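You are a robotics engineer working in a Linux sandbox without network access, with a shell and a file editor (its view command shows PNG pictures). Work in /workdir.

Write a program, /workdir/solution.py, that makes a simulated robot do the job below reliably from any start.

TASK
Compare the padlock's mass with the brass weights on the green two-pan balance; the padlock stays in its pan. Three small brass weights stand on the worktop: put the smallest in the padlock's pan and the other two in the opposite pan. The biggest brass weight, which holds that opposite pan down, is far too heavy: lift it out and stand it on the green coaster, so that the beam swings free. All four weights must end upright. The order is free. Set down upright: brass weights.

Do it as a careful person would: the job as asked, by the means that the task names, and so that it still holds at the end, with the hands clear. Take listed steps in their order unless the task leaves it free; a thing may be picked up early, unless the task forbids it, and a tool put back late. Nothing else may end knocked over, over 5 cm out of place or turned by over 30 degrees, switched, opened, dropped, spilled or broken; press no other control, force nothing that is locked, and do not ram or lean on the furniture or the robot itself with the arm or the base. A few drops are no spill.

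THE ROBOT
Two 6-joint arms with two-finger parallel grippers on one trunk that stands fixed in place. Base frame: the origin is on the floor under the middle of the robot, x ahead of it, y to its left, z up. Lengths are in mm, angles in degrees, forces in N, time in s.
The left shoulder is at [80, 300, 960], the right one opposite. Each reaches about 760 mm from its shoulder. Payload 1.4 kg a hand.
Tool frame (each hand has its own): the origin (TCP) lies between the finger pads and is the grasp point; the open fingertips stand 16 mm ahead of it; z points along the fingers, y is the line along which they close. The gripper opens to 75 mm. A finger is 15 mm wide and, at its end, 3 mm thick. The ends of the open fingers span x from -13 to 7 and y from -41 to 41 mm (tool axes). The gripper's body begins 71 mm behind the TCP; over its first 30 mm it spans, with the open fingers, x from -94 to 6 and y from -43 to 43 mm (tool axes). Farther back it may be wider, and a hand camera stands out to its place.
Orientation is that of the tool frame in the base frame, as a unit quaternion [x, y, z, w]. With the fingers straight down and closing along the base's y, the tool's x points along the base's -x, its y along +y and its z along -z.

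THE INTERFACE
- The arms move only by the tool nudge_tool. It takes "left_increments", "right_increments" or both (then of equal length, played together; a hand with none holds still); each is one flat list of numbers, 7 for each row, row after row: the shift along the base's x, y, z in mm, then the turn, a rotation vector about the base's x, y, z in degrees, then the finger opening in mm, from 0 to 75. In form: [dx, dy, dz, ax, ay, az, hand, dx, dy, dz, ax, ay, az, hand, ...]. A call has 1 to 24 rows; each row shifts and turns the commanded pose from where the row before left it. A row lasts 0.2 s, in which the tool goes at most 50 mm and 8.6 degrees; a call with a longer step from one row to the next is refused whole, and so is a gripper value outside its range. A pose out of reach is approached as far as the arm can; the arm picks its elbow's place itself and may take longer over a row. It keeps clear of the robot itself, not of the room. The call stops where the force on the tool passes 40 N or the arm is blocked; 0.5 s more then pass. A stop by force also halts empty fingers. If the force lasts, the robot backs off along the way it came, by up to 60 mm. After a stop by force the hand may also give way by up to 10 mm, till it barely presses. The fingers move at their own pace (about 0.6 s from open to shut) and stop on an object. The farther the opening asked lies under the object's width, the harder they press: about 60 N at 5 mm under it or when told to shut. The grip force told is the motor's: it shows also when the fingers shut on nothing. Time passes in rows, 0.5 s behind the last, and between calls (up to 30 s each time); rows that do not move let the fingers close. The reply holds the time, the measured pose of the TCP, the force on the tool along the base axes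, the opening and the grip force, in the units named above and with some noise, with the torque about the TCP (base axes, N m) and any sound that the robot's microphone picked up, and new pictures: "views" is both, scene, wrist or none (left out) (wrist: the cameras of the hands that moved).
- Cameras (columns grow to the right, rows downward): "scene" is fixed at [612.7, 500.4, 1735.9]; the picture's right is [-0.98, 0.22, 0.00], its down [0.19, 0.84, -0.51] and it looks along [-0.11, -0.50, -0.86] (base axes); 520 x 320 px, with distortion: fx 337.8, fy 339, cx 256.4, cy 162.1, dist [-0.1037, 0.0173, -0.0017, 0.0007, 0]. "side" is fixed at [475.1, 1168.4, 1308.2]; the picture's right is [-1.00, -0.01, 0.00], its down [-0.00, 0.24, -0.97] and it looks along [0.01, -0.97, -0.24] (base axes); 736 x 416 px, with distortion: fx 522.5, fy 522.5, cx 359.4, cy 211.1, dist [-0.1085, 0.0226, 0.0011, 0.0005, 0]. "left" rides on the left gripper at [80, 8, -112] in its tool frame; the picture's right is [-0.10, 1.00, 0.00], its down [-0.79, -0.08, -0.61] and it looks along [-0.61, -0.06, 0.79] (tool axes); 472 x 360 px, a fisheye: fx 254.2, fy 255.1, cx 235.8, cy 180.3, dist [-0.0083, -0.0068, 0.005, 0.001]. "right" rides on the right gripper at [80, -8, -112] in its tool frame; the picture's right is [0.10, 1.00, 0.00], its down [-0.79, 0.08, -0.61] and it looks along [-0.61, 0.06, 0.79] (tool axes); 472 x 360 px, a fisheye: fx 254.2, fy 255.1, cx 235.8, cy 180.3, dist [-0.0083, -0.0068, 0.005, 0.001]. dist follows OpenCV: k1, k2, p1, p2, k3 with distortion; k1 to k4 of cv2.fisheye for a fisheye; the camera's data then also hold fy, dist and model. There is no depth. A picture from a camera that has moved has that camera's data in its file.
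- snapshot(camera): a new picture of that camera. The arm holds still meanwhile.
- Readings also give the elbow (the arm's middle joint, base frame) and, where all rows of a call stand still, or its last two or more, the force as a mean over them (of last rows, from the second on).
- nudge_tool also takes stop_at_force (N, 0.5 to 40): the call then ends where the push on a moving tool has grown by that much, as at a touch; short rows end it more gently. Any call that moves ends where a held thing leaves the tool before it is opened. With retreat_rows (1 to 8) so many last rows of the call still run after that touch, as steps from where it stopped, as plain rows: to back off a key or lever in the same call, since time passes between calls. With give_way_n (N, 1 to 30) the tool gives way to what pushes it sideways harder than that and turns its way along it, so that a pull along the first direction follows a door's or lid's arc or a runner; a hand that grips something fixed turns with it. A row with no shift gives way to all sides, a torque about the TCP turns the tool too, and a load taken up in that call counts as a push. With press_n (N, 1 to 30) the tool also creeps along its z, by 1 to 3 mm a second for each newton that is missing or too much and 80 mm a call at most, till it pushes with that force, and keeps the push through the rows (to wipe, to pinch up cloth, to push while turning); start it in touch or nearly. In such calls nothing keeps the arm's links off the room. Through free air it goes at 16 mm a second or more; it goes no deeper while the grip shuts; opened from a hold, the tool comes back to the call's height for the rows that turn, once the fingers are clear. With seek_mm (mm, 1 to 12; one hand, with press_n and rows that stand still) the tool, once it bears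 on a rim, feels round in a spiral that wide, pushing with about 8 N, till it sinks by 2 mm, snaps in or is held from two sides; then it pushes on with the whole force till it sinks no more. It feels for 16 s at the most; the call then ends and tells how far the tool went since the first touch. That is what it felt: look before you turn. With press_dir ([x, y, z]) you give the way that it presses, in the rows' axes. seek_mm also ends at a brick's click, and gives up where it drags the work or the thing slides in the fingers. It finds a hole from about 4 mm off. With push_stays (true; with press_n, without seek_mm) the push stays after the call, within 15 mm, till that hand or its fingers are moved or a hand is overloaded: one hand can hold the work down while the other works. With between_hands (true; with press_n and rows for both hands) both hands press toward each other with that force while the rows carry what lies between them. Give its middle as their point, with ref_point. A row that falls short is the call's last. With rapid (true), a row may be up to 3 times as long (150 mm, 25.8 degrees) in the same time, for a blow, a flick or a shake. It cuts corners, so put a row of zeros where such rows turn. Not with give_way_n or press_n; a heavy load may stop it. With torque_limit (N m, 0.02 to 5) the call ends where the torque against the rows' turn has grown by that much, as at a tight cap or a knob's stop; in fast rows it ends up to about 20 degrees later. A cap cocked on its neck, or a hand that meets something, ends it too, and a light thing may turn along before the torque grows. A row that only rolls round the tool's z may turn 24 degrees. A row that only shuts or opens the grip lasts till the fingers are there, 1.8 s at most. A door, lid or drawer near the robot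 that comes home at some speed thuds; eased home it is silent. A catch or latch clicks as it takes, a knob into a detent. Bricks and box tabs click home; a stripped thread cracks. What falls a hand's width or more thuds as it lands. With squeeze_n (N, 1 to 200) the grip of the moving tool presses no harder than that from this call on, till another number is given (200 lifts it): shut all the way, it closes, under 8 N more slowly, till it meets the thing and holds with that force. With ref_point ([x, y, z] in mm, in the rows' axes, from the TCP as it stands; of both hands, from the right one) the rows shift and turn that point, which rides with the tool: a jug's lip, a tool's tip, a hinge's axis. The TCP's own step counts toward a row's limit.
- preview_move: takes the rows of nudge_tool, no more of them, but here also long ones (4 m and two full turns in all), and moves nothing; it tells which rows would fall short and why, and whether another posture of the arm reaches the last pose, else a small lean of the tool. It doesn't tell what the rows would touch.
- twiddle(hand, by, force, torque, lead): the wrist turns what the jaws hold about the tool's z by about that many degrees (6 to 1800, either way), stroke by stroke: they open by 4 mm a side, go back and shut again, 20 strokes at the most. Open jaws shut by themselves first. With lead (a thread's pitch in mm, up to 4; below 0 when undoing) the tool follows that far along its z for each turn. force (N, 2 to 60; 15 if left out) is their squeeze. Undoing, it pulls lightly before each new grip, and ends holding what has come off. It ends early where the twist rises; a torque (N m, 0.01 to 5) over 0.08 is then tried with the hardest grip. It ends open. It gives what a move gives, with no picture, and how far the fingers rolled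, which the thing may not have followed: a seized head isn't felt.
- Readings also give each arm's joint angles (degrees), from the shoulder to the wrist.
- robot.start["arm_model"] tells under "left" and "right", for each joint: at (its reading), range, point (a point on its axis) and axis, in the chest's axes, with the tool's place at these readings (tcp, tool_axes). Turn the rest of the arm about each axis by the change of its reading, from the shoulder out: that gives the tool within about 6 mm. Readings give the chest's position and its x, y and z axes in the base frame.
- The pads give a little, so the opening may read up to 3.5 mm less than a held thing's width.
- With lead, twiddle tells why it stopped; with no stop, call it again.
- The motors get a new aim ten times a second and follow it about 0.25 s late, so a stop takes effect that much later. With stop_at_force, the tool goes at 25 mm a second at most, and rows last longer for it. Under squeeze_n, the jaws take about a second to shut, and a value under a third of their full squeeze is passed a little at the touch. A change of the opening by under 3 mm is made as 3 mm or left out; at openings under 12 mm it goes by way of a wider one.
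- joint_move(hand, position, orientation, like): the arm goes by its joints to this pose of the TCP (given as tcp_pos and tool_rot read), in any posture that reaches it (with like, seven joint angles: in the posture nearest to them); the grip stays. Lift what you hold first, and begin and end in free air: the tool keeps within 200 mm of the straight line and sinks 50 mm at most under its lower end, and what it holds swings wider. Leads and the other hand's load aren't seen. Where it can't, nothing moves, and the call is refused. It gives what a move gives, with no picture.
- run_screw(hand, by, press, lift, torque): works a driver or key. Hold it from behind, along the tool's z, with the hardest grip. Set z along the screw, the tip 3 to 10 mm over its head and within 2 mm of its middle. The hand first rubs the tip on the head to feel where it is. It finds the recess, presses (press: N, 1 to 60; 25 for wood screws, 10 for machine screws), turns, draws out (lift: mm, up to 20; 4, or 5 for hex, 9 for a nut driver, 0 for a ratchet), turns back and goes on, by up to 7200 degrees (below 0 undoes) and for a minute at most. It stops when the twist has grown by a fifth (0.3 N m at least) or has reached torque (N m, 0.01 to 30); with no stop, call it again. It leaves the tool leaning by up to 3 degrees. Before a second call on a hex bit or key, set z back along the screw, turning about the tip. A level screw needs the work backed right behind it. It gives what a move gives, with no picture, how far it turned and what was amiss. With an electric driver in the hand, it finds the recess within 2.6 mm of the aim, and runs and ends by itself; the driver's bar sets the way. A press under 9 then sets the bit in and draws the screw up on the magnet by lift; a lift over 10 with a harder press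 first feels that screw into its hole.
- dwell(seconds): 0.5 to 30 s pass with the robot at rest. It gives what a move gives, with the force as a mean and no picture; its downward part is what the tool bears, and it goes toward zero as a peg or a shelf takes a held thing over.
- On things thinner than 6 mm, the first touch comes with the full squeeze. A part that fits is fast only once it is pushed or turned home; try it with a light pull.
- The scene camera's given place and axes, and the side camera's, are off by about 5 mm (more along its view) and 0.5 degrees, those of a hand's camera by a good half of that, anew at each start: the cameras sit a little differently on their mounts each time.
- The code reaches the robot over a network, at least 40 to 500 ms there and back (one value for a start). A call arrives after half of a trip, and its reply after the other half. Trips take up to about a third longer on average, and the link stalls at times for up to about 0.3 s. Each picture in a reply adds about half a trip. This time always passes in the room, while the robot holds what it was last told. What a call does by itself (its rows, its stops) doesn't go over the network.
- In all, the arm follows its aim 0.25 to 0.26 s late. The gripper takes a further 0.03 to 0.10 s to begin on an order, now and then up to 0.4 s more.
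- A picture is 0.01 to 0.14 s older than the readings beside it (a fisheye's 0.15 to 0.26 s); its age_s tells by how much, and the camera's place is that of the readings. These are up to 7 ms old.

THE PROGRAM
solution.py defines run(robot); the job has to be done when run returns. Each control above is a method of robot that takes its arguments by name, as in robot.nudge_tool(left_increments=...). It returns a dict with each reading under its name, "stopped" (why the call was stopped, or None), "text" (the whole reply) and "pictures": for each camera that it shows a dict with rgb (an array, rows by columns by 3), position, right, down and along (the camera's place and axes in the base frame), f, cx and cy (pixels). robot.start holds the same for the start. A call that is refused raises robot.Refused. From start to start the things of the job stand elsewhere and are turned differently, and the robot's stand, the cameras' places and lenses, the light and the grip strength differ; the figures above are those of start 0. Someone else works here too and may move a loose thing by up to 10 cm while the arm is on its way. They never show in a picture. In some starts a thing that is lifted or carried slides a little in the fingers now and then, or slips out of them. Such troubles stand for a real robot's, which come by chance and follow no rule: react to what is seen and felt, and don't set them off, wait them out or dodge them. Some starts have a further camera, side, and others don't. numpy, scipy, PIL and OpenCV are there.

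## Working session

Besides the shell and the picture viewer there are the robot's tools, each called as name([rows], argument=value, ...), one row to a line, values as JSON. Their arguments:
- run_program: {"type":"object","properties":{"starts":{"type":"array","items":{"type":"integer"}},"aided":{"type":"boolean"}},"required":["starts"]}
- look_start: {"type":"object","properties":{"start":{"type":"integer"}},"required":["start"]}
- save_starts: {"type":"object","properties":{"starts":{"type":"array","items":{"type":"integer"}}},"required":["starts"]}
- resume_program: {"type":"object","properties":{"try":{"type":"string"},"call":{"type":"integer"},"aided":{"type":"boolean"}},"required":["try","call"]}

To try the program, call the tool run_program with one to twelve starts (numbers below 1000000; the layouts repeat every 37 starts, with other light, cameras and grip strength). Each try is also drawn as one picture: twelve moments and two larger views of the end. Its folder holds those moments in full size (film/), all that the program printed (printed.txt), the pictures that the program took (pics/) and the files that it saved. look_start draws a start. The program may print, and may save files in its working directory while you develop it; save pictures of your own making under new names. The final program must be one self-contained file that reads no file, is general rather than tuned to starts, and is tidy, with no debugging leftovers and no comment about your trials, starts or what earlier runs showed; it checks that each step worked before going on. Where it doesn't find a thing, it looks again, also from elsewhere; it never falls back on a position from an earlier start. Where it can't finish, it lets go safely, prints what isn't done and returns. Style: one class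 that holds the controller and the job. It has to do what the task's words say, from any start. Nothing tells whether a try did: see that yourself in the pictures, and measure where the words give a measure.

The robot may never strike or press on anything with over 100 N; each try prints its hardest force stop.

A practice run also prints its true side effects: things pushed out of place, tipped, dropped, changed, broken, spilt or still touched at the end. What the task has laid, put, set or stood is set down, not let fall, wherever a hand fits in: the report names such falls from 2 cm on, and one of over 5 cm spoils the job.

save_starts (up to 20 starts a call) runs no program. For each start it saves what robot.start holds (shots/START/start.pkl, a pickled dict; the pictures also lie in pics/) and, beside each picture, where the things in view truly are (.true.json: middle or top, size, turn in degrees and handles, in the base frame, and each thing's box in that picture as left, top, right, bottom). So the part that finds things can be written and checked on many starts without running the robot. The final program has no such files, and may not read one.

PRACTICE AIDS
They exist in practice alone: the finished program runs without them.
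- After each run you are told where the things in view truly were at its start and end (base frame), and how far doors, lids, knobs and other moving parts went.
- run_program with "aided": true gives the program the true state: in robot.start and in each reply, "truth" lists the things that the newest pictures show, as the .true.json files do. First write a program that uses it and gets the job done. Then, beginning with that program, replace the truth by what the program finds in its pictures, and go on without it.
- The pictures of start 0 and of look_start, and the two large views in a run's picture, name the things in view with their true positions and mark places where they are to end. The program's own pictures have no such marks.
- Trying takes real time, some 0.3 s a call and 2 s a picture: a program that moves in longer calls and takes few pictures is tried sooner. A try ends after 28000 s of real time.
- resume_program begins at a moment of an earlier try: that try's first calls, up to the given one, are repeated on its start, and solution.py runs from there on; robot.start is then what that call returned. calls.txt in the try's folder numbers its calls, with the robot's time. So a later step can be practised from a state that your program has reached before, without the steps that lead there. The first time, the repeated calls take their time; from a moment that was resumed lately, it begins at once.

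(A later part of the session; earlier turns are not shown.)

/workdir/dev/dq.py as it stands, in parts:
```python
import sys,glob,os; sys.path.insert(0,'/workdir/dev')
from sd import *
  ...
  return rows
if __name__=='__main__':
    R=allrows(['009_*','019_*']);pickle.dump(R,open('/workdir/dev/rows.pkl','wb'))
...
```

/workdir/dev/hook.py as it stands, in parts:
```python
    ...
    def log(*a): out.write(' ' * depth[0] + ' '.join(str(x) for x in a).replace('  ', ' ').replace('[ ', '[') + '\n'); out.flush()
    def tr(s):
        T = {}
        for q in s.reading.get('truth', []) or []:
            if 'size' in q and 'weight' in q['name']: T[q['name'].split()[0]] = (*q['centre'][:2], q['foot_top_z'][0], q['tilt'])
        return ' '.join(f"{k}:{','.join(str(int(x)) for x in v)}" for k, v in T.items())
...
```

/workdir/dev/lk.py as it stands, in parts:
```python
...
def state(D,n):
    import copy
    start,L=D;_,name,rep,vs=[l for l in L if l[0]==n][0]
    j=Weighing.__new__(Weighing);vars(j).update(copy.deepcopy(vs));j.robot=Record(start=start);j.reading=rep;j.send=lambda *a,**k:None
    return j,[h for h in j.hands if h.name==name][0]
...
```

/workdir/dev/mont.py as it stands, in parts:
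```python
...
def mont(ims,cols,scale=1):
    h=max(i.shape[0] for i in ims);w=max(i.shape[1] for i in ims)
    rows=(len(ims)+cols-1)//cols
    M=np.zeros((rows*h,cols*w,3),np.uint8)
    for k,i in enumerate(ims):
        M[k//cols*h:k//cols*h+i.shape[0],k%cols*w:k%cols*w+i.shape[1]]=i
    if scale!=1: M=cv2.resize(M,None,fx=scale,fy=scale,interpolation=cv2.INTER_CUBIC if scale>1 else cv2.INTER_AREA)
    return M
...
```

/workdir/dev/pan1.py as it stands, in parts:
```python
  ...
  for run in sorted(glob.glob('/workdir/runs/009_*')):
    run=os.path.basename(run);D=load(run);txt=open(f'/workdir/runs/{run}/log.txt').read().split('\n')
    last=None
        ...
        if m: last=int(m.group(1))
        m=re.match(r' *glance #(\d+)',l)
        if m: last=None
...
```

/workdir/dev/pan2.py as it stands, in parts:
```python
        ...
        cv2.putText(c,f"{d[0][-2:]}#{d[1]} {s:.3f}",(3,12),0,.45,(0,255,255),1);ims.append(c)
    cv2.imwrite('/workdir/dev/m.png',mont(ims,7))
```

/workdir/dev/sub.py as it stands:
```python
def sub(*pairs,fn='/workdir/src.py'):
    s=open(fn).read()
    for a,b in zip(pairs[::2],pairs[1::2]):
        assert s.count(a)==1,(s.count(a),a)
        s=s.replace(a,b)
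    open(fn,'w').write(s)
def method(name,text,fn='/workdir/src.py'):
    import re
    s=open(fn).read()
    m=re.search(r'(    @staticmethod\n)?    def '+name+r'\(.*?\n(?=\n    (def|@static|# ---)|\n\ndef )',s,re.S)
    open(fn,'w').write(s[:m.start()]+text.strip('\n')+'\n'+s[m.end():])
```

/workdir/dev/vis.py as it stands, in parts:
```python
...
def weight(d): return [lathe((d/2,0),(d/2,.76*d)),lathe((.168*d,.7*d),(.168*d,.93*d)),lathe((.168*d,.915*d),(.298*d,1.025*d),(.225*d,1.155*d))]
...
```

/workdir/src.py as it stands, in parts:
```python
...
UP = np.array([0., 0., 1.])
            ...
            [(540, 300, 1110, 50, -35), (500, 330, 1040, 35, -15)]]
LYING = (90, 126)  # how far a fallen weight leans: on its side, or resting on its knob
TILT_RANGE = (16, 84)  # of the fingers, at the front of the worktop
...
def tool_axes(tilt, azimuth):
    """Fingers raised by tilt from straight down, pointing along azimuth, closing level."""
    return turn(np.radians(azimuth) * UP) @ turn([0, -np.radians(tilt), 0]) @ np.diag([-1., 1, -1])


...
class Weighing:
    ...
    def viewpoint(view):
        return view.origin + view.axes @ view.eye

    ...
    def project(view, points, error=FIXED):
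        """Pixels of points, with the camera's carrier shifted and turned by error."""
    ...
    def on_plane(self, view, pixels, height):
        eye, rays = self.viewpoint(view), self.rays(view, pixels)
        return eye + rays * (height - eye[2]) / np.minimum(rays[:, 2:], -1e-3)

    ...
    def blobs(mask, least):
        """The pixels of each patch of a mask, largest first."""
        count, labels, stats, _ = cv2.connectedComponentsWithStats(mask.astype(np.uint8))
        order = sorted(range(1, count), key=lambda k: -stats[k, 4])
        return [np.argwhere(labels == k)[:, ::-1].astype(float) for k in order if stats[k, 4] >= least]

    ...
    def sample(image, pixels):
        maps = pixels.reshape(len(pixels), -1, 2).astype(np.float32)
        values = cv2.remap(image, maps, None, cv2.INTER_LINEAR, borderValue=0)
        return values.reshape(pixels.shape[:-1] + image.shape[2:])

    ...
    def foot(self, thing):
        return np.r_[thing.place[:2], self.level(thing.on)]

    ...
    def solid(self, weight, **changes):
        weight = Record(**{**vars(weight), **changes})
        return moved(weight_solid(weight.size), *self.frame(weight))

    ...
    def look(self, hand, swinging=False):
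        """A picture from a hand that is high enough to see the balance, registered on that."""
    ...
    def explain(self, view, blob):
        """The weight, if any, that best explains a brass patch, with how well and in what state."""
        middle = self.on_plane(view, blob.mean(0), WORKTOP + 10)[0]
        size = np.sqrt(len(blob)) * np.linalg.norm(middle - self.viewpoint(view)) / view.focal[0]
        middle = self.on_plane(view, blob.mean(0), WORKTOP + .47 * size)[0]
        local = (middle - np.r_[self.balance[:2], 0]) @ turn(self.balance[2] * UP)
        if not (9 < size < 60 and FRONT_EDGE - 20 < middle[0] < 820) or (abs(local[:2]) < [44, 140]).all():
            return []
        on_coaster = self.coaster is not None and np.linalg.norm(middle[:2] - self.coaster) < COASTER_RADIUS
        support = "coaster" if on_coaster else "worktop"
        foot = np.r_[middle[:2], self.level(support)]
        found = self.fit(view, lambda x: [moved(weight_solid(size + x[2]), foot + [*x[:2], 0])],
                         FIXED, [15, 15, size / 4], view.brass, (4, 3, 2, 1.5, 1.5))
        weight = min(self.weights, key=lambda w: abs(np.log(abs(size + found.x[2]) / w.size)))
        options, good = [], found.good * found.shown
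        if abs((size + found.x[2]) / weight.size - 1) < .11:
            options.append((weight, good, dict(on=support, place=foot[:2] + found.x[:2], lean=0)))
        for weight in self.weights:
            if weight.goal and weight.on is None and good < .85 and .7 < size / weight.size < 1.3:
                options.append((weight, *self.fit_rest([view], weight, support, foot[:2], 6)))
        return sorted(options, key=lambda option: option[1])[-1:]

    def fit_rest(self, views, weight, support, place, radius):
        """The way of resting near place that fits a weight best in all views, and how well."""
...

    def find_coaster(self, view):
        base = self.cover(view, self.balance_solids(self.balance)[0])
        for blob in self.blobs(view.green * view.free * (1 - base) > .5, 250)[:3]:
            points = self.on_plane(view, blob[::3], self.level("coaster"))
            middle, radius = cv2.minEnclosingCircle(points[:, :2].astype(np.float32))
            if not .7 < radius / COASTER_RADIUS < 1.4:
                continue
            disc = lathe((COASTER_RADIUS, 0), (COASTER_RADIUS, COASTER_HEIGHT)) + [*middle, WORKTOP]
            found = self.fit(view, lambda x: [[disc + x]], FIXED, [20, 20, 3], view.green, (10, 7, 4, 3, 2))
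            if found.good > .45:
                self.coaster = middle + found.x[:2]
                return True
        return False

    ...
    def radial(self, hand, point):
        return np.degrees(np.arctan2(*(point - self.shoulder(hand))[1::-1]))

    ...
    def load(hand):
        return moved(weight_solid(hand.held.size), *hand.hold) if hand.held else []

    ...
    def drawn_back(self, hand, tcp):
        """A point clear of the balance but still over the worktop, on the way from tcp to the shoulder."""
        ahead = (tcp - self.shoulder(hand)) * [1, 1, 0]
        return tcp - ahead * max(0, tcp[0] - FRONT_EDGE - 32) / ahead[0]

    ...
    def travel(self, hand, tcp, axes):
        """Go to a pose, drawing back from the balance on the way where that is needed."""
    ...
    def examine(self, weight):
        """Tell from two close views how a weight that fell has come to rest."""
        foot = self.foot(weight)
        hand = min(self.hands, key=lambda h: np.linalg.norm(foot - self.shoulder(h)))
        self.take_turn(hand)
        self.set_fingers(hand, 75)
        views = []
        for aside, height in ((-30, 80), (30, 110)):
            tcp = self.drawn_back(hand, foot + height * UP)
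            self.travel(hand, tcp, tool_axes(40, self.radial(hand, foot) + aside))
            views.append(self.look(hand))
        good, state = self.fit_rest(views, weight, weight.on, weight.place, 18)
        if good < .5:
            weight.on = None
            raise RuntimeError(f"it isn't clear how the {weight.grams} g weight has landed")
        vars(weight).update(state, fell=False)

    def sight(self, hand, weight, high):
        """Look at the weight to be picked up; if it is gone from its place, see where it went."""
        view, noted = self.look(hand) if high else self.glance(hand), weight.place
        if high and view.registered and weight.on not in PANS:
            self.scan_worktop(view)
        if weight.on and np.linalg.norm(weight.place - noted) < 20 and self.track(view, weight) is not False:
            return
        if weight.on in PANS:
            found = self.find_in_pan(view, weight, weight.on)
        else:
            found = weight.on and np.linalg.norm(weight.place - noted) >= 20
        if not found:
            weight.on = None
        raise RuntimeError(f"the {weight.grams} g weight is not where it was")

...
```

```bash
cd /workdir && cat > dev/ex.py <<'E'
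"""collect examine view pairs with truth"""
import sys,re,glob,time;sys.path.insert(0,'/workdir/dev');from lk import *
def cases(runs):
    out=[]
    for run in runs:
        L=open(f'/workdir/runs/{run}/log.txt').read().split('\n');D=None
        for i,l in enumerate(L):
            m=re.match(r' *examine (\d+)$',l)
            if not m: continue
            ns=[]
            for k in L[i+1:]:
                if re.match(r' *(!! )?examine',k):break
                g=re.match(r' *glance #(\d+)',k)
                if g: ns.append(int(g[1]))
            if len(ns)<2: continue
            D=D or load(run);out.append((run,D,int(m[1]),ns))
    return out
def setup(c):
    run,D,g,ns=c;views=[]
    for n in ns:
        j,h=state(D,n);views.append(j.look(h))
    w=[w for w in j.weights if w.grams==g][0]
    T=[q for q in j.reading.get('truth',[]) if q['name'].startswith(f'{g} g') and 'size' in q]
    return j,w,views,T[0] if T else None
def crop(j,v,w,sols,S=3,R=36):
    c=j.project(v,j.foot(w)+[0,0,w.size/2]);c=np.clip([471,359]-c,R,[471-R,359-R]).astype(int)
    return pic(j,v,sols,S,(c[0]-R,c[1]-R,c[0]+R,c[1]+R))
if __name__=='__main__':
    ims=[];seen=set()
    for c in cases(sys.argv[1:]):
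        j,w,views,T=setup(c)
        key=(c[0],c[2],T and tuple(np.round(np.array(T['centre'])/4)))
        if key in seen: continue
        seen.add(key);t=time.time()
        good,st=j.fit_rest(views,w,w.on,w.place,18)
        print(len(seen),c[0],c[2],c[3],round(good,2),st['lean'],round(st['bearing']),'true',T and (T['tilt'],T.get('yaw',T.get('turn'))),f'{time.time()-t:.1f}s')
        vars(w).update(st)
        for v in views:
            im=crop(j,v,w,[j.solid(w)]);cv2.putText(im,str(len(seen)),(5,18),0,.6,(0,255,255),1);ims.append(im)
    print(T)
    cv2.imwrite('/workdir/dev/m.png',mont(ims,6))
E
python3 dev/ex.py 022_start68 022_start70 023_start96 023_start135; head -30 runs/023_start96/log.txt | grep 'look\|find' | cut -c1-150; grep -m1 'plan 500' runs/023_start96/log.txt
```

```text
1 022_start68 100 [39, 41] 0.96 0 0 true (0, 38.0) 1.1s
2 022_start68 20 [70, 72] 0.74 90 60 true (90, 142.0) 0.6s
3 022_start68 50 [151, 153] 0.65 90 75 true (90, -11.0) 0.8s
4 022_start70 20 [55, 57] 0.91 90 240 true (90, -28.0) 0.7s
5 022_start70 20 [72, 74] 0.74 90 255 true (90, 173.0) 0.8s
6 022_start70 20 [165, 167] 0.75 90 180 true (90, 85.0) 0.8s
7 022_start70 50 [227, 229] 0.85 0 0 true (0, -165.0) 0.9s
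8 022_start70 100 [256, 258] 0.79 0 0 true (0, 163.0) 1.1s
9 023_start96 50 [179, 181] 0.53 126 195 true (180, -77.0) 0.8s
10 023_start96 50 [300, 302] 0.62 126 15 true (90, 10.0) 0.9s
11 023_start135 100 [102, 104] 0.73 90 285 true (90, 20.0) 1.4s
12 023_start135 100 [138, 140] 0.48 126 330 true (90, 100.0) 1.3s
13 023_start135 100 [347, 349] 0.64 90 15 true (90, 103.0) 1.3s
14 023_start135 100 [379, 381] 0.92 0 0 true (0, 111.0) 1.3s
{'name': '100 g brass weight', 'centre': [530.0, 392.0, 915.0], 'size': [26.0, 26.0, 30.0], 'yaw': 111.0, 'tilt': 0, 'foot_top_z': [900.0, 930.0]}
 look #5 l True 0.59/6 sh[14.4 -20.4 -7.3] sk[-0.4 4.  1.3] sw-16.0
 look #7 l True 0.58/1 sh[12.7 -21.6 -3.2] sk[-0.4 3.8 1.3] sw-16.0
 find_in_pan True [0.69] 500 [720.2 -127.4]
 look #10 r True 0.66/6 sh[15.3 -29.5 -1.3] sk[1.  1.3 -2. ] sw-16.0
 look #12 r True 0.66/1 sh[15.3 -29.1  1.8] sk[1.3 1.1 -2. ] sw-16.0
plan 500 right t72 az-10 sl0.5 m9.6 worktop bal[699.8 -25.5 -3.1 -15.8]
```

View /workdir/dev/m.png

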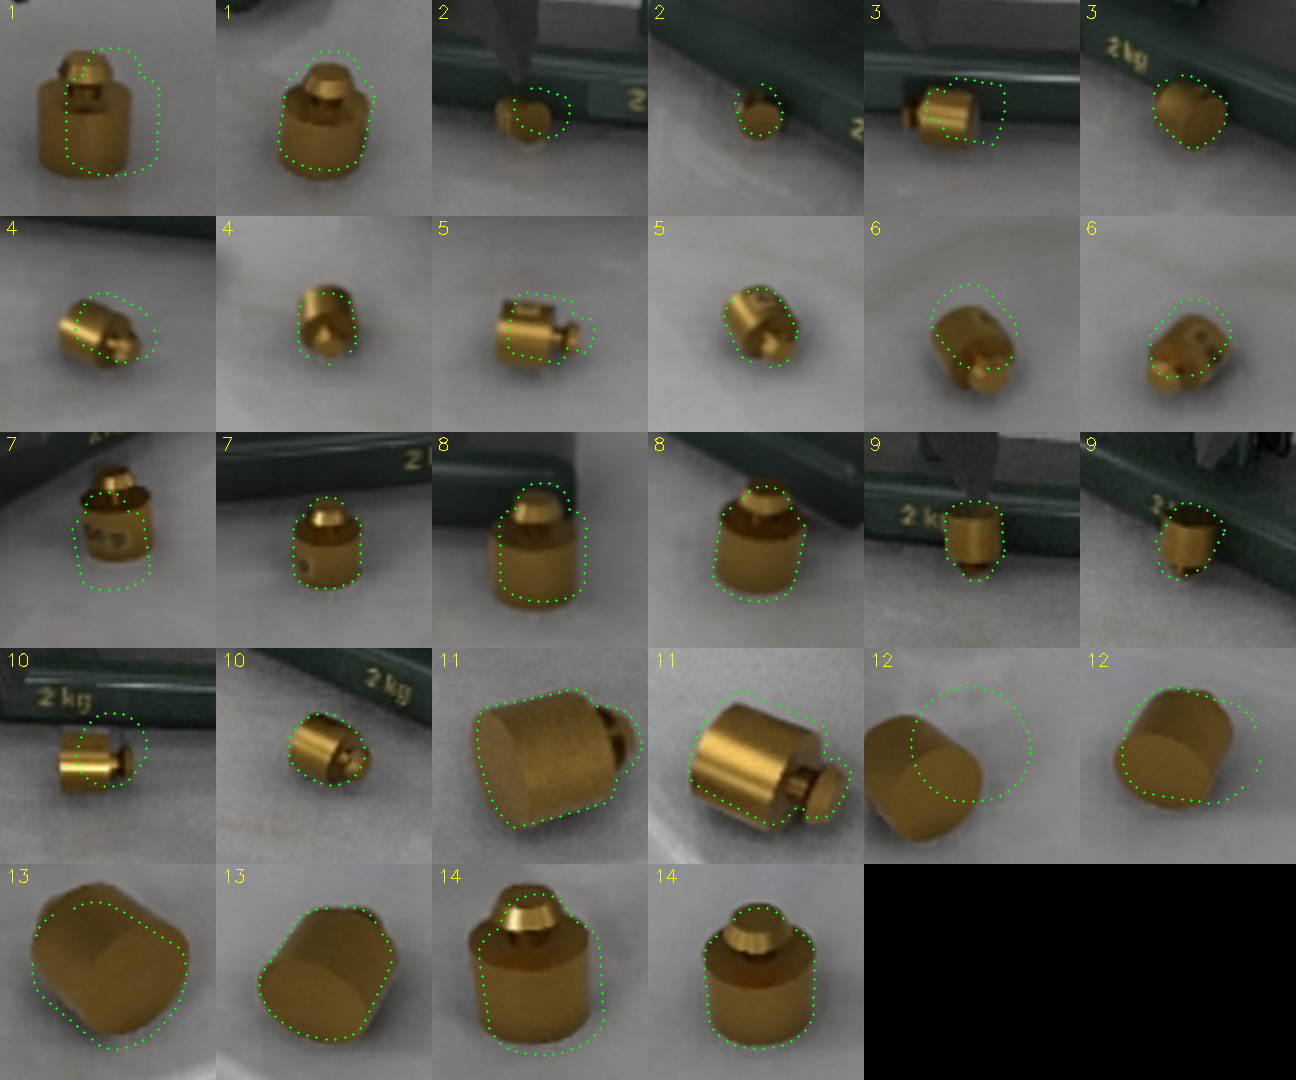

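```bash
cd /workdir && python3 - <<'E'
import sys; sys.path.insert(0,'dev')
from sub import *
sub("LYING = (90, 126)  # how far a fallen weight leans: on its side, or resting on its knob",
    "RESTS = [(0, 0), (180, 0), *product((90, 126), range(0, 360, 10))]  # a weight's lean and its knob's bearing")
method("fit_rest",'''    def fit_rest(self, sights, weight, support):
        """The way of resting that best gives a weight its patch in each view, and how well."""
        best = -np.inf, None
        for lean, bearing in RESTS:
            state, scores = dict(on=support, lean=lean, bearing=bearing, fell=True), []
            height = np.vstack(self.solid(weight, place=np.zeros(2), **state)[:1]).mean(0)[2]
            for view, blob in sights:
                state["place"] = self.on_plane(view, blob.mean(0), height)[0, :2]
                scores.append(self.likeness(view, self.solid(weight, **state), blob))
            if np.mean(scores) > best[0]:
                best = np.mean(scores), state
        return best

    def likeness(self, view, solid, blob):
        """How well a solid's silhouette matches a brass patch, given the patch's middle and area."""
        pieces = [self.project(view, piece) for piece in solid]
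        middle, zoom = pieces[0].mean(0), 44 / np.ptp(np.vstack(pieces), axis=0).max()
        canvas = np.zeros((80, 80), np.uint8)
        for piece in pieces:
            cv2.fillConvexPoly(canvas, cv2.convexHull(((piece - middle) * zoom + 40).round().astype(np.int32)), 1)
        inside = np.argwhere(canvas)[:, ::-1]
        scale = np.sqrt(len(blob) / len(inside))
        spots = (np.indices(canvas.shape).T - inside.mean(0)) * scale + blob.mean(0)
        wrong = (self.sample(view.brass, spots) > .5) != canvas
        return 1 - wrong.sum() / len(inside) - max(0, abs(np.log(scale * zoom)) - .12)
''')
sub("""            if weight.goal and weight.on is None and good < .85 and .7 < size / weight.size < 1.3:
                options.append((weight, *self.fit_rest([view], weight, support, foot[:2], 6)))
""","""            if weight.goal and weight.on is None and good < .85 and .7 < size / weight.size < 1.3:
                likeness, state = self.fit_rest([(view, blob)], weight, support)
                options.append((weight, likeness - .1, state))
""")
sub("""        views = []
        for aside, height in ((-30, 80), (30, 110)):
            tcp = self.drawn_back(hand, foot + height * UP)
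            self.travel(hand, tcp, tool_axes(40, self.radial(hand, foot) + aside))
            views.append(self.look(hand))
        good, state = self.fit_rest(views, weight, weight.on, weight.place, 18)
        if good < .5:
""","""        sights = []
        for aside, height in ((-28, 80), (28, 110)):
            axes = tool_axes(40, self.radial(hand, foot) + aside)
            self.travel(hand, self.drawn_back(hand, foot + height * UP), axes)
            sights += self.patch_near(self.look(hand), foot + weight.size / 2 * UP, weight.size)
        likeness, state = self.fit_rest(sights, weight, weight.on) if sights else (0, None)
        if likeness < .65:
""")
sub("""    def sight(self, hand, weight, high):""",'''    def sight(self, hand, weight, high):''')
sub("""    def find_coaster(self, view):""",'''    def patch_near(self, view, point, size):
        """The view with its brass patch of about this size that is nearest to point, if there is one."""
        scale, options = view.focal[0] / np.linalg.norm(point - self.viewpoint(view)), []
        for blob in self.blobs(view.brass * view.free > .5, .4 * (size * scale) ** 2):
            miss = np.linalg.norm(blob.mean(0) - self.project(view, point)) / scale
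            if miss < 45 and len(blob) < 2 * (size * scale) ** 2:
                options.append((miss, blob))
        return [(view, blob) for _, blob in sorted(options, key=lambda option: option[0])[:1]]

    def find_coaster(self, view):''')
E
python3 - <<'E'
import re
s=open('/workdir/dev/ex.py').read()
s=s.replace("good,st=j.fit_rest(views,w,w.on,w.place,18)","""sights=sum([j.patch_near(v,j.foot(w)+w.size/2*UP,w.size) for v in views],[])
        good,st=j.fit_rest(sights,w,w.on)
        import src;R0=list(src.RESTS);src.RESTS[:]=[r for r in R0 if r[0]!=st['lean'] or r[0] in(90,126) and abs((r[1]-st['bearing']+180)%360-180)>35];g2,s2=j.fit_rest(sights,w,w.on);src.RESTS[:]=R0
        print(f"[n{len(sights)} next {g2:.2f} {s2['lean']} {s2['bearing']}]",end=' ')""").replace("    print(T)\n","")
open('/workdir/dev/ex.py','w').write(s)
E
python3 dev/ex.py 022_start68 022_start70 023_start96 023_start135
```

```text
[n2 next 0.78 180 0] 1 022_start68 100 [39, 41] 0.94 0 0 true (0, 38.0) 0.2s
[n2 next 0.89 90 230] 2 022_start68 20 [70, 72] 0.91 90 50 true (90, 142.0) 0.2s
[n2 next 0.85 126 350] 3 022_start68 50 [151, 153] 0.92 90 80 true (90, -11.0) 0.2s
[n2 next 0.88 90 60] 4 022_start70 20 [55, 57] 0.93 90 240 true (90, -28.0) 0.2s
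[n2 next 0.77 126 340] 5 022_start70 20 [72, 74] 0.89 90 260 true (90, 173.0) 0.2s
[n2 next 0.86 90 350] 6 022_start70 20 [165, 167] 0.91 90 180 true (90, 85.0) 0.2s
[n2 next 0.81 180 0] 7 022_start70 50 [227, 229] 0.94 0 0 true (0, -165.0) 0.3s
[n2 next 0.81 180 0] 8 022_start70 100 [256, 258] 0.94 0 0 true (0, 163.0) 0.2s
[n2 next 0.86 126 210] 9 023_start96 50 [179, 181] 0.92 180 0 true (180, -77.0) 0.2s
[n2 next 0.76 126 10] 10 023_start96 50 [300, 302] 0.9 90 280 true (90, 10.0) 0.2s
[n2 next 0.83 126 330] 11 023_start135 100 [102, 104] 0.93 90 290 true (90, 20.0) 0.3s
[n2 next 0.86 90 190] 12 023_start135 100 [138, 140] 0.92 90 10 true (90, 100.0) 0.2s
[n2 next 0.90 90 190] 13 023_start135 100 [347, 349] 0.95 90 10 true (90, 103.0) 0.2s
[n2 next 0.84 180 0] 14 023_start135 100 [379, 381] 0.93 0 0 true (0, 111.0) 0.3s
```

```bash
cd /workdir && wc -l src.py && sed -n 1,420p src.py
```

```text
1262 src.py
"""Compare the padlock with the brass weights on the two-pan balance.

Lengths are in mm.  Things are found by fitting their outlines to the edges in a picture.
The hands are not quite where they are read, so each hand picture is first registered on
the balance, which corrects that hand's pose; all poses below are corrected ones.
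"""
from itertools import product
from types import SimpleNamespace as Record

import cv2
import numpy as np
from scipy.spatial import ConvexHull, KDTree
from scipy.spatial.transform import Rotation

UP = np.array([0., 0., 1.])
WORKTOP, FRONT_EDGE = 900., 485.
DIAMETERS = {500: 45., 20: 15.4, 100: 26.3, 50: 20.9}  # by grams, in the order of the work
PAN_RADIUS, PAN_FLOOR, PAN_DEPTH = 68.6, 45., 12.2
PAN_ARM, PAN_LEVEL, PAN_TRAVEL = 99., 996., 16.  # reach of the beam, mid height, half swing
COASTER_RADIUS, COASTER_HEIGHT = 55., 5.
PANS = {"left pan": 1, "right pan": -1}
JOINTS = [0, 1, 3, 4, 5, 6]
PLAY = np.radians([.15, .55, .35, .28, .22, .25])  # by how much a joint trails its aim
FINE_PLAY = np.radians([.1, .55, .3, .2, .15, 0])
STIFFNESS = np.array([80, 80, 80, 10, 10, 10]) * 1e3  # of the joints, in N mm a radian
RAMP = (80., 38., 14., 0.)  # heights of the stops on the way down to a grip
LOOKOUTS = [[(480, 160, 1110, 50, -15), (465, 180, 1070, 30, -10)],  # x, y, z, tilt, azimuth (left hand)
            [(520, 60, 1120, 50, -5), (470, 40, 1050, 30, -20)],
            [(540, 300, 1110, 50, -35), (500, 330, 1040, 35, -15)]]
RESTS = [(0, 0), (180, 0), *product((90, 126), range(0, 360, 10))]  # a weight's lean and its knob's bearing
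TILT_RANGE = (16, 84)  # of the fingers, at the front of the worktop
GRIP_GAP, RELEASE_GAP = 22., 14.  # by how much the fingers open beyond a weight
FIXED = np.zeros(6)


def unit(v):
    return v / (np.linalg.norm(v, axis=-1, keepdims=True) + 1e-12)


def turn(vector):
    return cv2.Rodrigues(np.asarray(vector, float))[0]


def turn_vector(matrix):
    return Rotation.from_matrix(matrix).as_rotvec()


def heading(degrees):
    return turn(np.radians(degrees) * UP)[:, 0]


def tool_axes(tilt, azimuth):
    """Fingers raised by tilt from straight down, pointing along azimuth, closing level."""
    return turn(np.radians(azimuth) * UP) @ turn([0, -np.radians(tilt), 0]) @ np.diag([-1., 1, -1])


def lathe(*rings, count=48):
    a = np.linspace(0, 2 * np.pi, count, endpoint=False)
    return np.vstack([np.c_[r * np.cos(a), r * np.sin(a), np.full(count, z)] for r, z in rings])


def grid(*axes):
    return np.array(list(product(*axes)), float)


def ball(radius):
    angles = np.linspace(-np.pi / 2, np.pi / 2, 7)
    return lathe(*zip(radius * np.cos(angles), radius * np.sin(angles)), count=12)


def rounded_box(half_x, half_y, height, radius):
    corners = grid((radius - half_x, half_x - radius), (radius - half_y, half_y - radius),
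                   (radius, height - radius))
    points = (corners[:, None] + ball(radius)).reshape(-1, 3)
    return points[ConvexHull(points).vertices]


def moved(pieces, position, axes=np.eye(3)):
    """A solid is a list of convex pieces, each given by its corners."""
    return [piece @ axes.T + position for piece in pieces]


def weight_solid(d):
    return [lathe((d / 2, 0), (d / 2, .76 * d)),
            lathe((.168 * d, .7 * d), (.168 * d, .93 * d)),
            lathe((.168 * d, .915 * d), (.298 * d, 1.025 * d), (.225 * d, 1.155 * d))]


def finger_solid(width, backs=(-6.5, -20.3, -42, -80)):
    """Both fingers in the tool frame, from the tips backward."""
    cuts = [np.array([(5.5, 0, z), (5.5, thick, z), (back, 0, z), (back, max(2, thick / 2.5), z)])
            for z, thick, back in zip((15.7, -4, -35, -71), (2, 6.1, 18.5, 25), backs)]
    return [(np.vstack(pair) + [0, width / 2, 0]) * [1, side, 1]
            for pair in zip(cuts, cuts[1:]) for side in (-1, 1)]


HAND_BODY = lathe((50, -71), (50, -170), count=16) * [1, .92, 1] + [-44, 0, 0]
PAN_RIM = lathe((PAN_RADIUS, PAN_DEPTH), count=90)
PAN = np.vstack([PAN_RIM, lathe((48.5, -3.6), count=90)])
BALANCE_BASE = rounded_box(43.7, 140, 26.7, 6)
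PADLOCK = [rounded_box(20, 17, 15, 2) + [0, -14, 0],
           lathe((15, 4.5), (15, 10.5), count=24) * [1, 1.1, 1] + [0, 14.5, 0]]


class Weighing:
    """The controller and the job.  A step that fails raises RuntimeError and is tried anew."""

    def __init__(self, robot):
        self.robot = robot
        self.reading = robot.start
        self.balance = self.coaster = self.padlock = None
        self.weights = [Record(grams=grams, size=size, on=None, place=None, lean=0, bearing=0, goal=None,
                               aloft=grams == 500, fell=False, turns=0, tried=[]) for grams, size in DIAMETERS.items()]
        self.hands = [self.new_hand(name, side) for name, side in (("left", 1), ("right", -1))]

    # ------------------------------------------------------------------ pictures

    def new_hand(self, name, side):
        """Set up a hand; the sight of its own fingertips tells where its camera sits."""
        hand = Record(name=name, side=side, shift=np.zeros(3), skew=np.eye(3), lag=np.zeros(6),
                      burden=0., opening=75., held=None, hold=None, way_out=None,
                      parked=False, registered=False, surveyed=False)
        picture = self.reading["pictures"][name]
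        tcp, axes = self.pose(hand)
        hand.command = tcp
        camera = self.new_view(picture)
        hand.eye, hand.eye_axes = (camera.origin - tcp) @ axes, axes.T @ camera.axes
        tips = moved(finger_solid(self.reading[name + "_width"])[:4], tcp, axes)
        dark = np.clip((95 - cv2.GaussianBlur(camera.rgb.max(2), (0, 0), .6)) / 25, 0, 1)
        depths = np.outer(range(-12, 13, 3), unit(tcp - camera.origin))
        shifts = (self.across(camera, tcp, 9, .75)[:, None] + depths).reshape(-1, 3)
        start, _ = self.search(camera, [tips], dark, shifts)
        found = self.fit(camera, lambda x: [moved(tips, start + x)], FIXED, [4, 4, 4], dark, loose=0)
        if found.good > .3:
            hand.eye = hand.eye - (start + found.x) @ axes
        return hand

    def new_view(self, picture, hand=None):
        """A white-balanced picture with its colour maps and its camera's pose."""
        rgb = picture["rgb"].astype(np.float32)
        greys = cv2.GaussianBlur(rgb, (0, 0), 1.5).reshape(-1, 3)
        greys = greys[(greys[:, 1] > np.percentile(greys[:, 1], 45)) & (greys.max(1) < 245)]
        rgb = rgb / np.median(greys / greys[:, 1:2], axis=0) * (130 / np.median(greys[:, 1]))
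        r, g, b = cv2.GaussianBlur(rgb, (0, 0), .6).transpose(2, 0, 1)
        hue = (g - b) / np.maximum(r - b, 1)
        brass = (np.clip(((r - b) / (r + b + 25) - .15) / .2, 0, 1)
                 * np.clip((hue - .2) / .15, 0, 1) * np.clip((1.3 - hue) / .2, 0, 1))
        green = np.clip(((g - r) / (g + r + 20) - .02) / .04, 0, 1) * (g > .95 * b)
        u, _, vt = np.linalg.svd(np.array([picture["right"], picture["down"], picture["along"]]).T)
        view = Record(rgb=rgb, brass=brass, green=green, free=np.ones_like(brass), hand=hand,
                      focal=np.array([picture["f"], picture.get("fy", picture["f"])]),
                      centre=np.array([picture["cx"], picture["cy"]]),
                      dist=np.array(picture.get("dist", np.zeros(5)), float),
                      fisheye=picture.get("model") == "fisheye",
                      origin=np.array(picture["position"], float), axes=u @ vt,
                      eye=np.zeros(3), eye_axes=np.eye(3))
        if hand:
            view.origin, view.axes = self.pose(hand)
            view.eye, view.eye_axes = hand.eye, hand.eye_axes
            own = finger_solid(self.reading[hand.name + "_width"]) + [HAND_BODY] + self.load(hand)
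            view.free = 1 - self.cover(view, moved(own, view.origin, view.axes))
        return view

    @staticmethod
    def viewpoint(view):
        return view.origin + view.axes @ view.eye

    @staticmethod
    def project(view, points, error=FIXED):
        """Pixels of points, with the camera's carrier shifted and turned by error."""
        local = (points - view.origin - error[:3]) @ view.axes @ turn(error[3:])
        q, k = (local - view.eye) @ view.eye_axes, view.dist
        if view.fisheye:
            angle = np.minimum(np.arctan2(np.linalg.norm(q[..., :2], axis=-1), q[..., 2]), 1.6)
            radius = angle * np.polyval([*k[::-1], 1], angle ** 2)
            return unit(q[..., :2]) * radius[..., None] * view.focal + view.centre
        xy = q[..., :2] / q[..., 2:]
        r2 = (xy ** 2).sum(-1, keepdims=True)
        xy = xy * (np.polyval([k[4], k[1], k[0], 1], r2) + 2 * xy @ k[[3, 2], None]) + r2 * k[[3, 2]]
        return xy * view.focal + view.centre

    @staticmethod
    def rays(view, pixels):
        lens = cv2.fisheye if view.fisheye else cv2
        flat = (np.array(pixels, float).reshape(-1, 1, 2) - view.centre) / view.focal
        flat = lens.undistortPoints(flat, np.eye(3), view.dist)[:, 0]
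        return unit(np.c_[flat, np.ones(len(flat))]) @ (view.axes @ view.eye_axes).T

    def on_plane(self, view, pixels, height):
        eye, rays = self.viewpoint(view), self.rays(view, pixels)
        return eye + rays * (height - eye[2]) / np.minimum(rays[:, 2:], -1e-3)

    def across(self, view, point, radius, step):
        """A grid of shifts square to the line of sight to point."""
        sight = unit(point - self.viewpoint(view))
        side = unit(np.cross(sight, (view.axes @ view.eye_axes)[:, 1]))
        steps = np.arange(-radius, radius + step / 2, step)
        return grid(steps, steps) @ [side, np.cross(sight, side)]

    def cover(self, view, solid, margin=2):
        """The part of the picture that a solid takes up."""
        mask = np.zeros_like(view.brass)
        for piece in solid:
            hull = cv2.convexHull(self.project(view, piece).round().astype(np.int32))
            cv2.fillConvexPoly(mask, hull, 1)
        return cv2.dilate(mask, np.ones((2 * margin + 1,) * 2))

    @staticmethod
    def masked(view, mask):
        return Record(**{**vars(view), "free": view.free * mask})

    @staticmethod
    def blobs(mask, least):
        """The pixels of each patch of a mask, largest first."""
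        count, labels, stats, _ = cv2.connectedComponentsWithStats(mask.astype(np.uint8))
        order = sorted(range(1, count), key=lambda k: -stats[k, 4])
        return [np.argwhere(labels == k)[:, ::-1].astype(float) for k in order if stats[k, 4] >= least]

    @staticmethod
    def sample(image, pixels):
        maps = pixels.reshape(len(pixels), -1, 2).astype(np.float32)
        values = cv2.remap(image, maps, None, cv2.INTER_LINEAR, borderValue=0)
        return values.reshape(pixels.shape[:-1] + image.shape[2:])

    def outline(self, view, solids, step=1.5):
        """Marks along the solids' outlines, each as two corners and a share between them."""
        marks, first = [], 0
        for solid in solids:
            corners = np.vstack(solid) - self.viewpoint(view)
            sight = unit(corners.mean(0))
            side = unit(np.cross(sight, (view.axes @ view.eye_axes)[:, 1]))
            flat = corners @ np.c_[side, np.cross(sight, side)] / (corners @ sight)[:, None]
            flat = (flat * view.focal[0]).astype(np.float32)
            bounds = np.cumsum([0] + [len(piece) for piece in solid])
            hulls = [a + cv2.convexHull(flat[a:b], returnPoints=False).ravel()
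                     for a, b in zip(bounds, bounds[1:])]
            for hull in hulls:
                ahead = np.roll(hull, -1)
                lengths = np.linalg.norm(flat[ahead] - flat[hull], axis=1)
                along = np.arange(step / 2, min(lengths.sum(), 3000), step)
                edge = np.minimum(np.searchsorted(np.cumsum(lengths), along), len(hull) - 1)
                share = 1 - (np.cumsum(lengths)[edge] - along) / lengths[edge]
                a, b = hull[edge], ahead[edge]
                spots = flat[a] + (flat[b] - flat[a]) * share[:, None]
                shown = np.ones(len(spots), bool)
                for other in hulls:
                    if other is not hull:
                        normals = unit(flat[np.roll(other, -1)] - flat[other])[:, ::-1] * [1, -1]
                        shown &= (spots @ normals.T - (flat[other] * normals).sum(1)).max(1) > 1
                marks.append(np.c_[a + first, b + first, share][shown])
            first += len(corners)
        return np.vstack(marks)

    def trace(self, view, solids, marks, error=FIXED):
        """Points, pixels and outward picture normals of an outline's marks."""
        corners = np.vstack([piece for solid in solids for piece in solid])
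        a, b = corners[marks[:, 0].astype(int)], corners[marks[:, 1].astype(int)]
        points = a + (b - a) * marks[:, 2:]
        pixels = self.project(view, points, error)
        tangents = unit(self.project(view, points + .1 * unit(b - a), error) - pixels)
        return points, pixels, tangents[:, ::-1] * [1, -1]

    def edges(self, view, pixels, normals, reach, colour, loose):
        """Offset and trust of the best edge within reach along each normal.

        Edges where colour ends are preferred; loose is the worth of the others.
        """
        steps = np.arange(-reach - 2, reach + 2.01, .25)
        lines = pixels[:, None] + normals[:, None] * steps[:, None]
        aside = .8 * (normals[:, ::-1] * [-1, 1])[:, None]
        rgb = sum(self.sample(view.rgb, lines + k * aside) for k in (-1, 0, 1)) / 3
        rgb = cv2.GaussianBlur(rgb, (9, 1), 2)
        contrast = np.linalg.norm(rgb[:, 5:-11] - rgb[:, 11:-5], axis=2)
        inside = self.sample(colour, lines)
        ending = np.clip(inside[:, 1:-15] - inside[:, 15:-1], loose, 1)
        steps = steps[8:-8]
        peak = np.zeros(contrast.shape, bool)
        peak[:, 1:-1] = (contrast[:, 1:-1] >= contrast[:, :-2]) & (contrast[:, 1:-1] > contrast[:, 2:])
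        score = np.minimum(contrast, 60) ** .5 * ending * peak * np.exp(-.5 * (steps / reach / 1.5) ** 2)
        row, best = np.arange(len(pixels)), np.clip(score.argmax(1), 1, len(steps) - 2)
        a, b, c = (contrast[row, best + k] for k in (-1, 0, 1))
        offset = steps[best] + .25 * np.clip(.5 * (a - c) / np.minimum(a - 2 * b + c, -1e-6), -1, 1)
        trust = np.clip((ending[row, best] - .15) / .4, 0, 1) * np.clip(b / 25, 0, 1) * peak[row, best]
        return offset, trust * self.sample(view.free, lines).min(1)

    def search(self, view, solids, colour, shifts, loose=0.):
        """The shift of the solids at which their outlines are best seen, and its score."""
        points, _, normals = self.trace(view, solids, self.outline(view, solids, 2.))
        every = slice(None, None, 1 + len(points) // 250)
        pixels = self.project(view, points[every, None] + shifts)
        inner, outer = pixels - 1.3 * normals[every, None], pixels + 1.3 * normals[every, None]
        contrast = np.linalg.norm(self.sample(view.rgb, inner) - self.sample(view.rgb, outer), axis=2)
        ending = np.clip(self.sample(colour, inner) - self.sample(colour, outer), loose, 1)
        score = (np.minimum(contrast / 30, 1) * ending * self.sample(view.free, outer)).mean(0)
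        return shifts[score.argmax()], score.max()

    def fit(self, view, model, slack, spread, colour, reaches=(5, 3, 2, 1.5), loose=.3):
        """Fit the solids model(x) to the picture's edges.

        slack and spread are the expected sizes of the camera's pose error and of x.
        """
        scale = np.r_[slack, spread].astype(float)
        state = np.zeros(len(scale))
        for reach in reaches:
            x = state * scale
            solids = model(x[6:])
            marks = self.outline(view, solids)
            _, pixels, normals = self.trace(view, solids, marks, x[:6])
            offset, trust = self.edges(view, pixels, normals, reach, colour, loose if reach <= 3 else 0)
            slopes = np.array([((self.trace(view, model(y[6:]), marks, y[:6])[1] - pixels)
                                * normals).sum(1) for y in x + np.diag(scale) / 1e3]).T * 1e3
            change = np.zeros(len(scale))
            for k in range(8):
                worth = trust / (1 + ((offset - slopes @ change) / max(.4, reach * .7 ** k / 2)) ** 2) ** 2
                change = np.linalg.solve(slopes.T @ (slopes * worth[:, None]) + np.eye(len(scale)),
                                         slopes.T @ (worth * offset) - state)
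            state = state + change
        shown = self.sample(view.free, pixels)
        agreed = (trust * (abs(offset - slopes @ change) < .8)).sum()
        return Record(error=(state * scale)[:6], x=(state * scale)[6:], shown=shown.mean(),
                      good=agreed / max(shown.sum(), .4 * len(shown), 1))

    @staticmethod
    def correct(view, error):
        """Take a fitted pose error over into a view and its hand."""
        view.origin, view.axes = view.origin + error[:3], view.axes @ turn(error[3:])
        if view.hand:
            view.hand.shift = view.hand.shift + error[:3]
            view.hand.skew = view.hand.skew @ turn(error[3:])

    # ------------------------------------------------------------------ finding things

    def pan(self, name, balance=None):
        """The middle of a pan's floor.  A balance is x, y, its yaw and the left pan's rise."""
        x, y, yaw, swing = self.balance if balance is None else balance
        return np.array([x, y, PAN_LEVEL]) + PANS[name] * (turn(yaw * UP) @ [0, PAN_ARM, swing])

    def level(self, support):
        if support in PANS:
            return self.pan(support)[2]
        return WORKTOP + COASTER_HEIGHT * (support == "coaster")

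    def foot(self, thing):
        return np.r_[thing.place[:2], self.level(thing.on)]

    @staticmethod
    def lies(weight):
        return weight.lean > 0 and weight.on not in (None, "hand")

    def frame(self, weight):
        """The middle of a weight's base and its axes; one that leans has its knob toward its bearing."""
        axes = turn(np.radians(weight.bearing) * UP) @ turn([0, np.radians(weight.lean), 0])
        lowest = (np.vstack(weight_solid(weight.size)) @ axes[2]).min()
        return self.foot(weight) - .38 * weight.size * axes[:, 2] * [1, 1, 0] - lowest * UP, axes

    def solid(self, weight, **changes):
        weight = Record(**{**vars(weight), **changes})
        return moved(weight_solid(weight.size), *self.frame(weight))

    def balance_solids(self, balance):
        """The base, the pans and, as outlines of their own, the pans' rims."""
        base = moved([BALANCE_BASE], np.r_[balance[:2], WORKTOP], turn(balance[2] * UP))
        return [base] + [[piece + self.pan(name, balance)] for name in PANS for piece in (PAN, PAN_RIM)]

    def find_balance(self, view):
        """The pans are two large brass patches above the worktop; their widths tell their distances."""
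        eye, middles = self.viewpoint(view), []
        for blob in self.blobs(view.brass * view.free > .5, 200):
            rays = self.rays(view, cv2.convexHull(blob.astype(np.float32)))
            spans = np.linalg.norm(rays[:, None] - rays, axis=2)
            a, b = np.unravel_index(spans.argmax(), spans.shape)
            middle = eye + unit(rays[a] + rays[b]) * 2 * PAN_RADIUS / spans.max()
            if abs(middle[2] - PAN_LEVEL) < 130 and middle[0] > FRONT_EDGE:
                middles.append(middle)
        if len(middles) < 2:
            return
        slack, best = [0, 0, 12, .05, .05, .05] if view.hand else [0, 0, 5, .005, .005, .005], .36
        colour = np.maximum(view.brass, view.green)
        for swing in (PAN_TRAVEL, -PAN_TRAVEL):
            ends = np.array(sorted(middles[:2], key=lambda p: -p[1]))
            if view.hand:
                ends = eye + (ends - eye) * 2 * PAN_ARM / np.linalg.norm(ends[0] - ends[1])
            else:
                heights = PAN_LEVEL + PAN_DEPTH + np.array([[swing], [-swing]])
                ends = eye + (ends - eye) * (heights - eye[2]) / (ends[:, 2:] - eye[2])
            beam = ends[0] - ends[1]
            guess = np.r_[ends.mean(0)[:2], np.arctan2(-beam[0], beam[1]), swing]
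            shift, _ = self.search(view, self.balance_solids(guess), colour, self.across(view, ends[0], 45, 3))
            found = self.fit(view, lambda x: [moved(solid, shift) for solid in self.balance_solids(guess + x)],
                             slack, [25, 25, .15, 1], colour, (16, 14, 12, 10, 7, 5, 3, 2, 1.5))
            if found.good > best:
                best, self.balance = found.good, guess + found.x
                self.balance[:2] = self.balance[:2] + shift[:2] if view.hand else guess[:2]

    def register(self, view, swinging):
        """Correct the hand's pose by the balance; if that may have swung, measure the beam too."""
        hand, colour = view.hand, np.maximum(view.brass, view.green)
        slack = [3, 3, 3, .005, .005, .005] if hand.registered else [10, 10, 12, .06, .06, .06]
        swings = [self.balance[3]] + [-PAN_TRAVEL, -8, 0, 8, PAN_TRAVEL] * swinging
        best = None
        for radius in (0, 36) if hand.registered else (36,):
            shifts = self.across(view, np.r_[self.balance[:2], PAN_LEVEL], radius, 2)
            for swing in swings:
                guess = np.r_[self.balance[:3], swing]
                shift, _ = self.search(view, self.balance_solids(guess), colour, shifts)
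                found = self.fit(
                    view, lambda x: [moved(s, shift) for s in self.balance_solids(guess + [0, 0, 0, x[0]])],
                    slack, [5 * swinging], colour, (12, 9, 6, 4, 3, 2, 1.5)[0 if radius else 2:])
                if best is None or found.good > best[0] + .02:
                    best = found.good, found.error - np.r_[shift, 0, 0, 0], swing + found.x[0]
            if best[0] > (.42 if radius else .33):
                self.correct(view, best[1])
                self.balance[3] = np.clip(best[2], -PAN_TRAVEL, PAN_TRAVEL)
                hand.registered = True
                return True
        return False

    def glance(self, hand):
        """A picture from a hand at rest."""
        self.send(hand, [np.zeros(6)], views="wrist")
```

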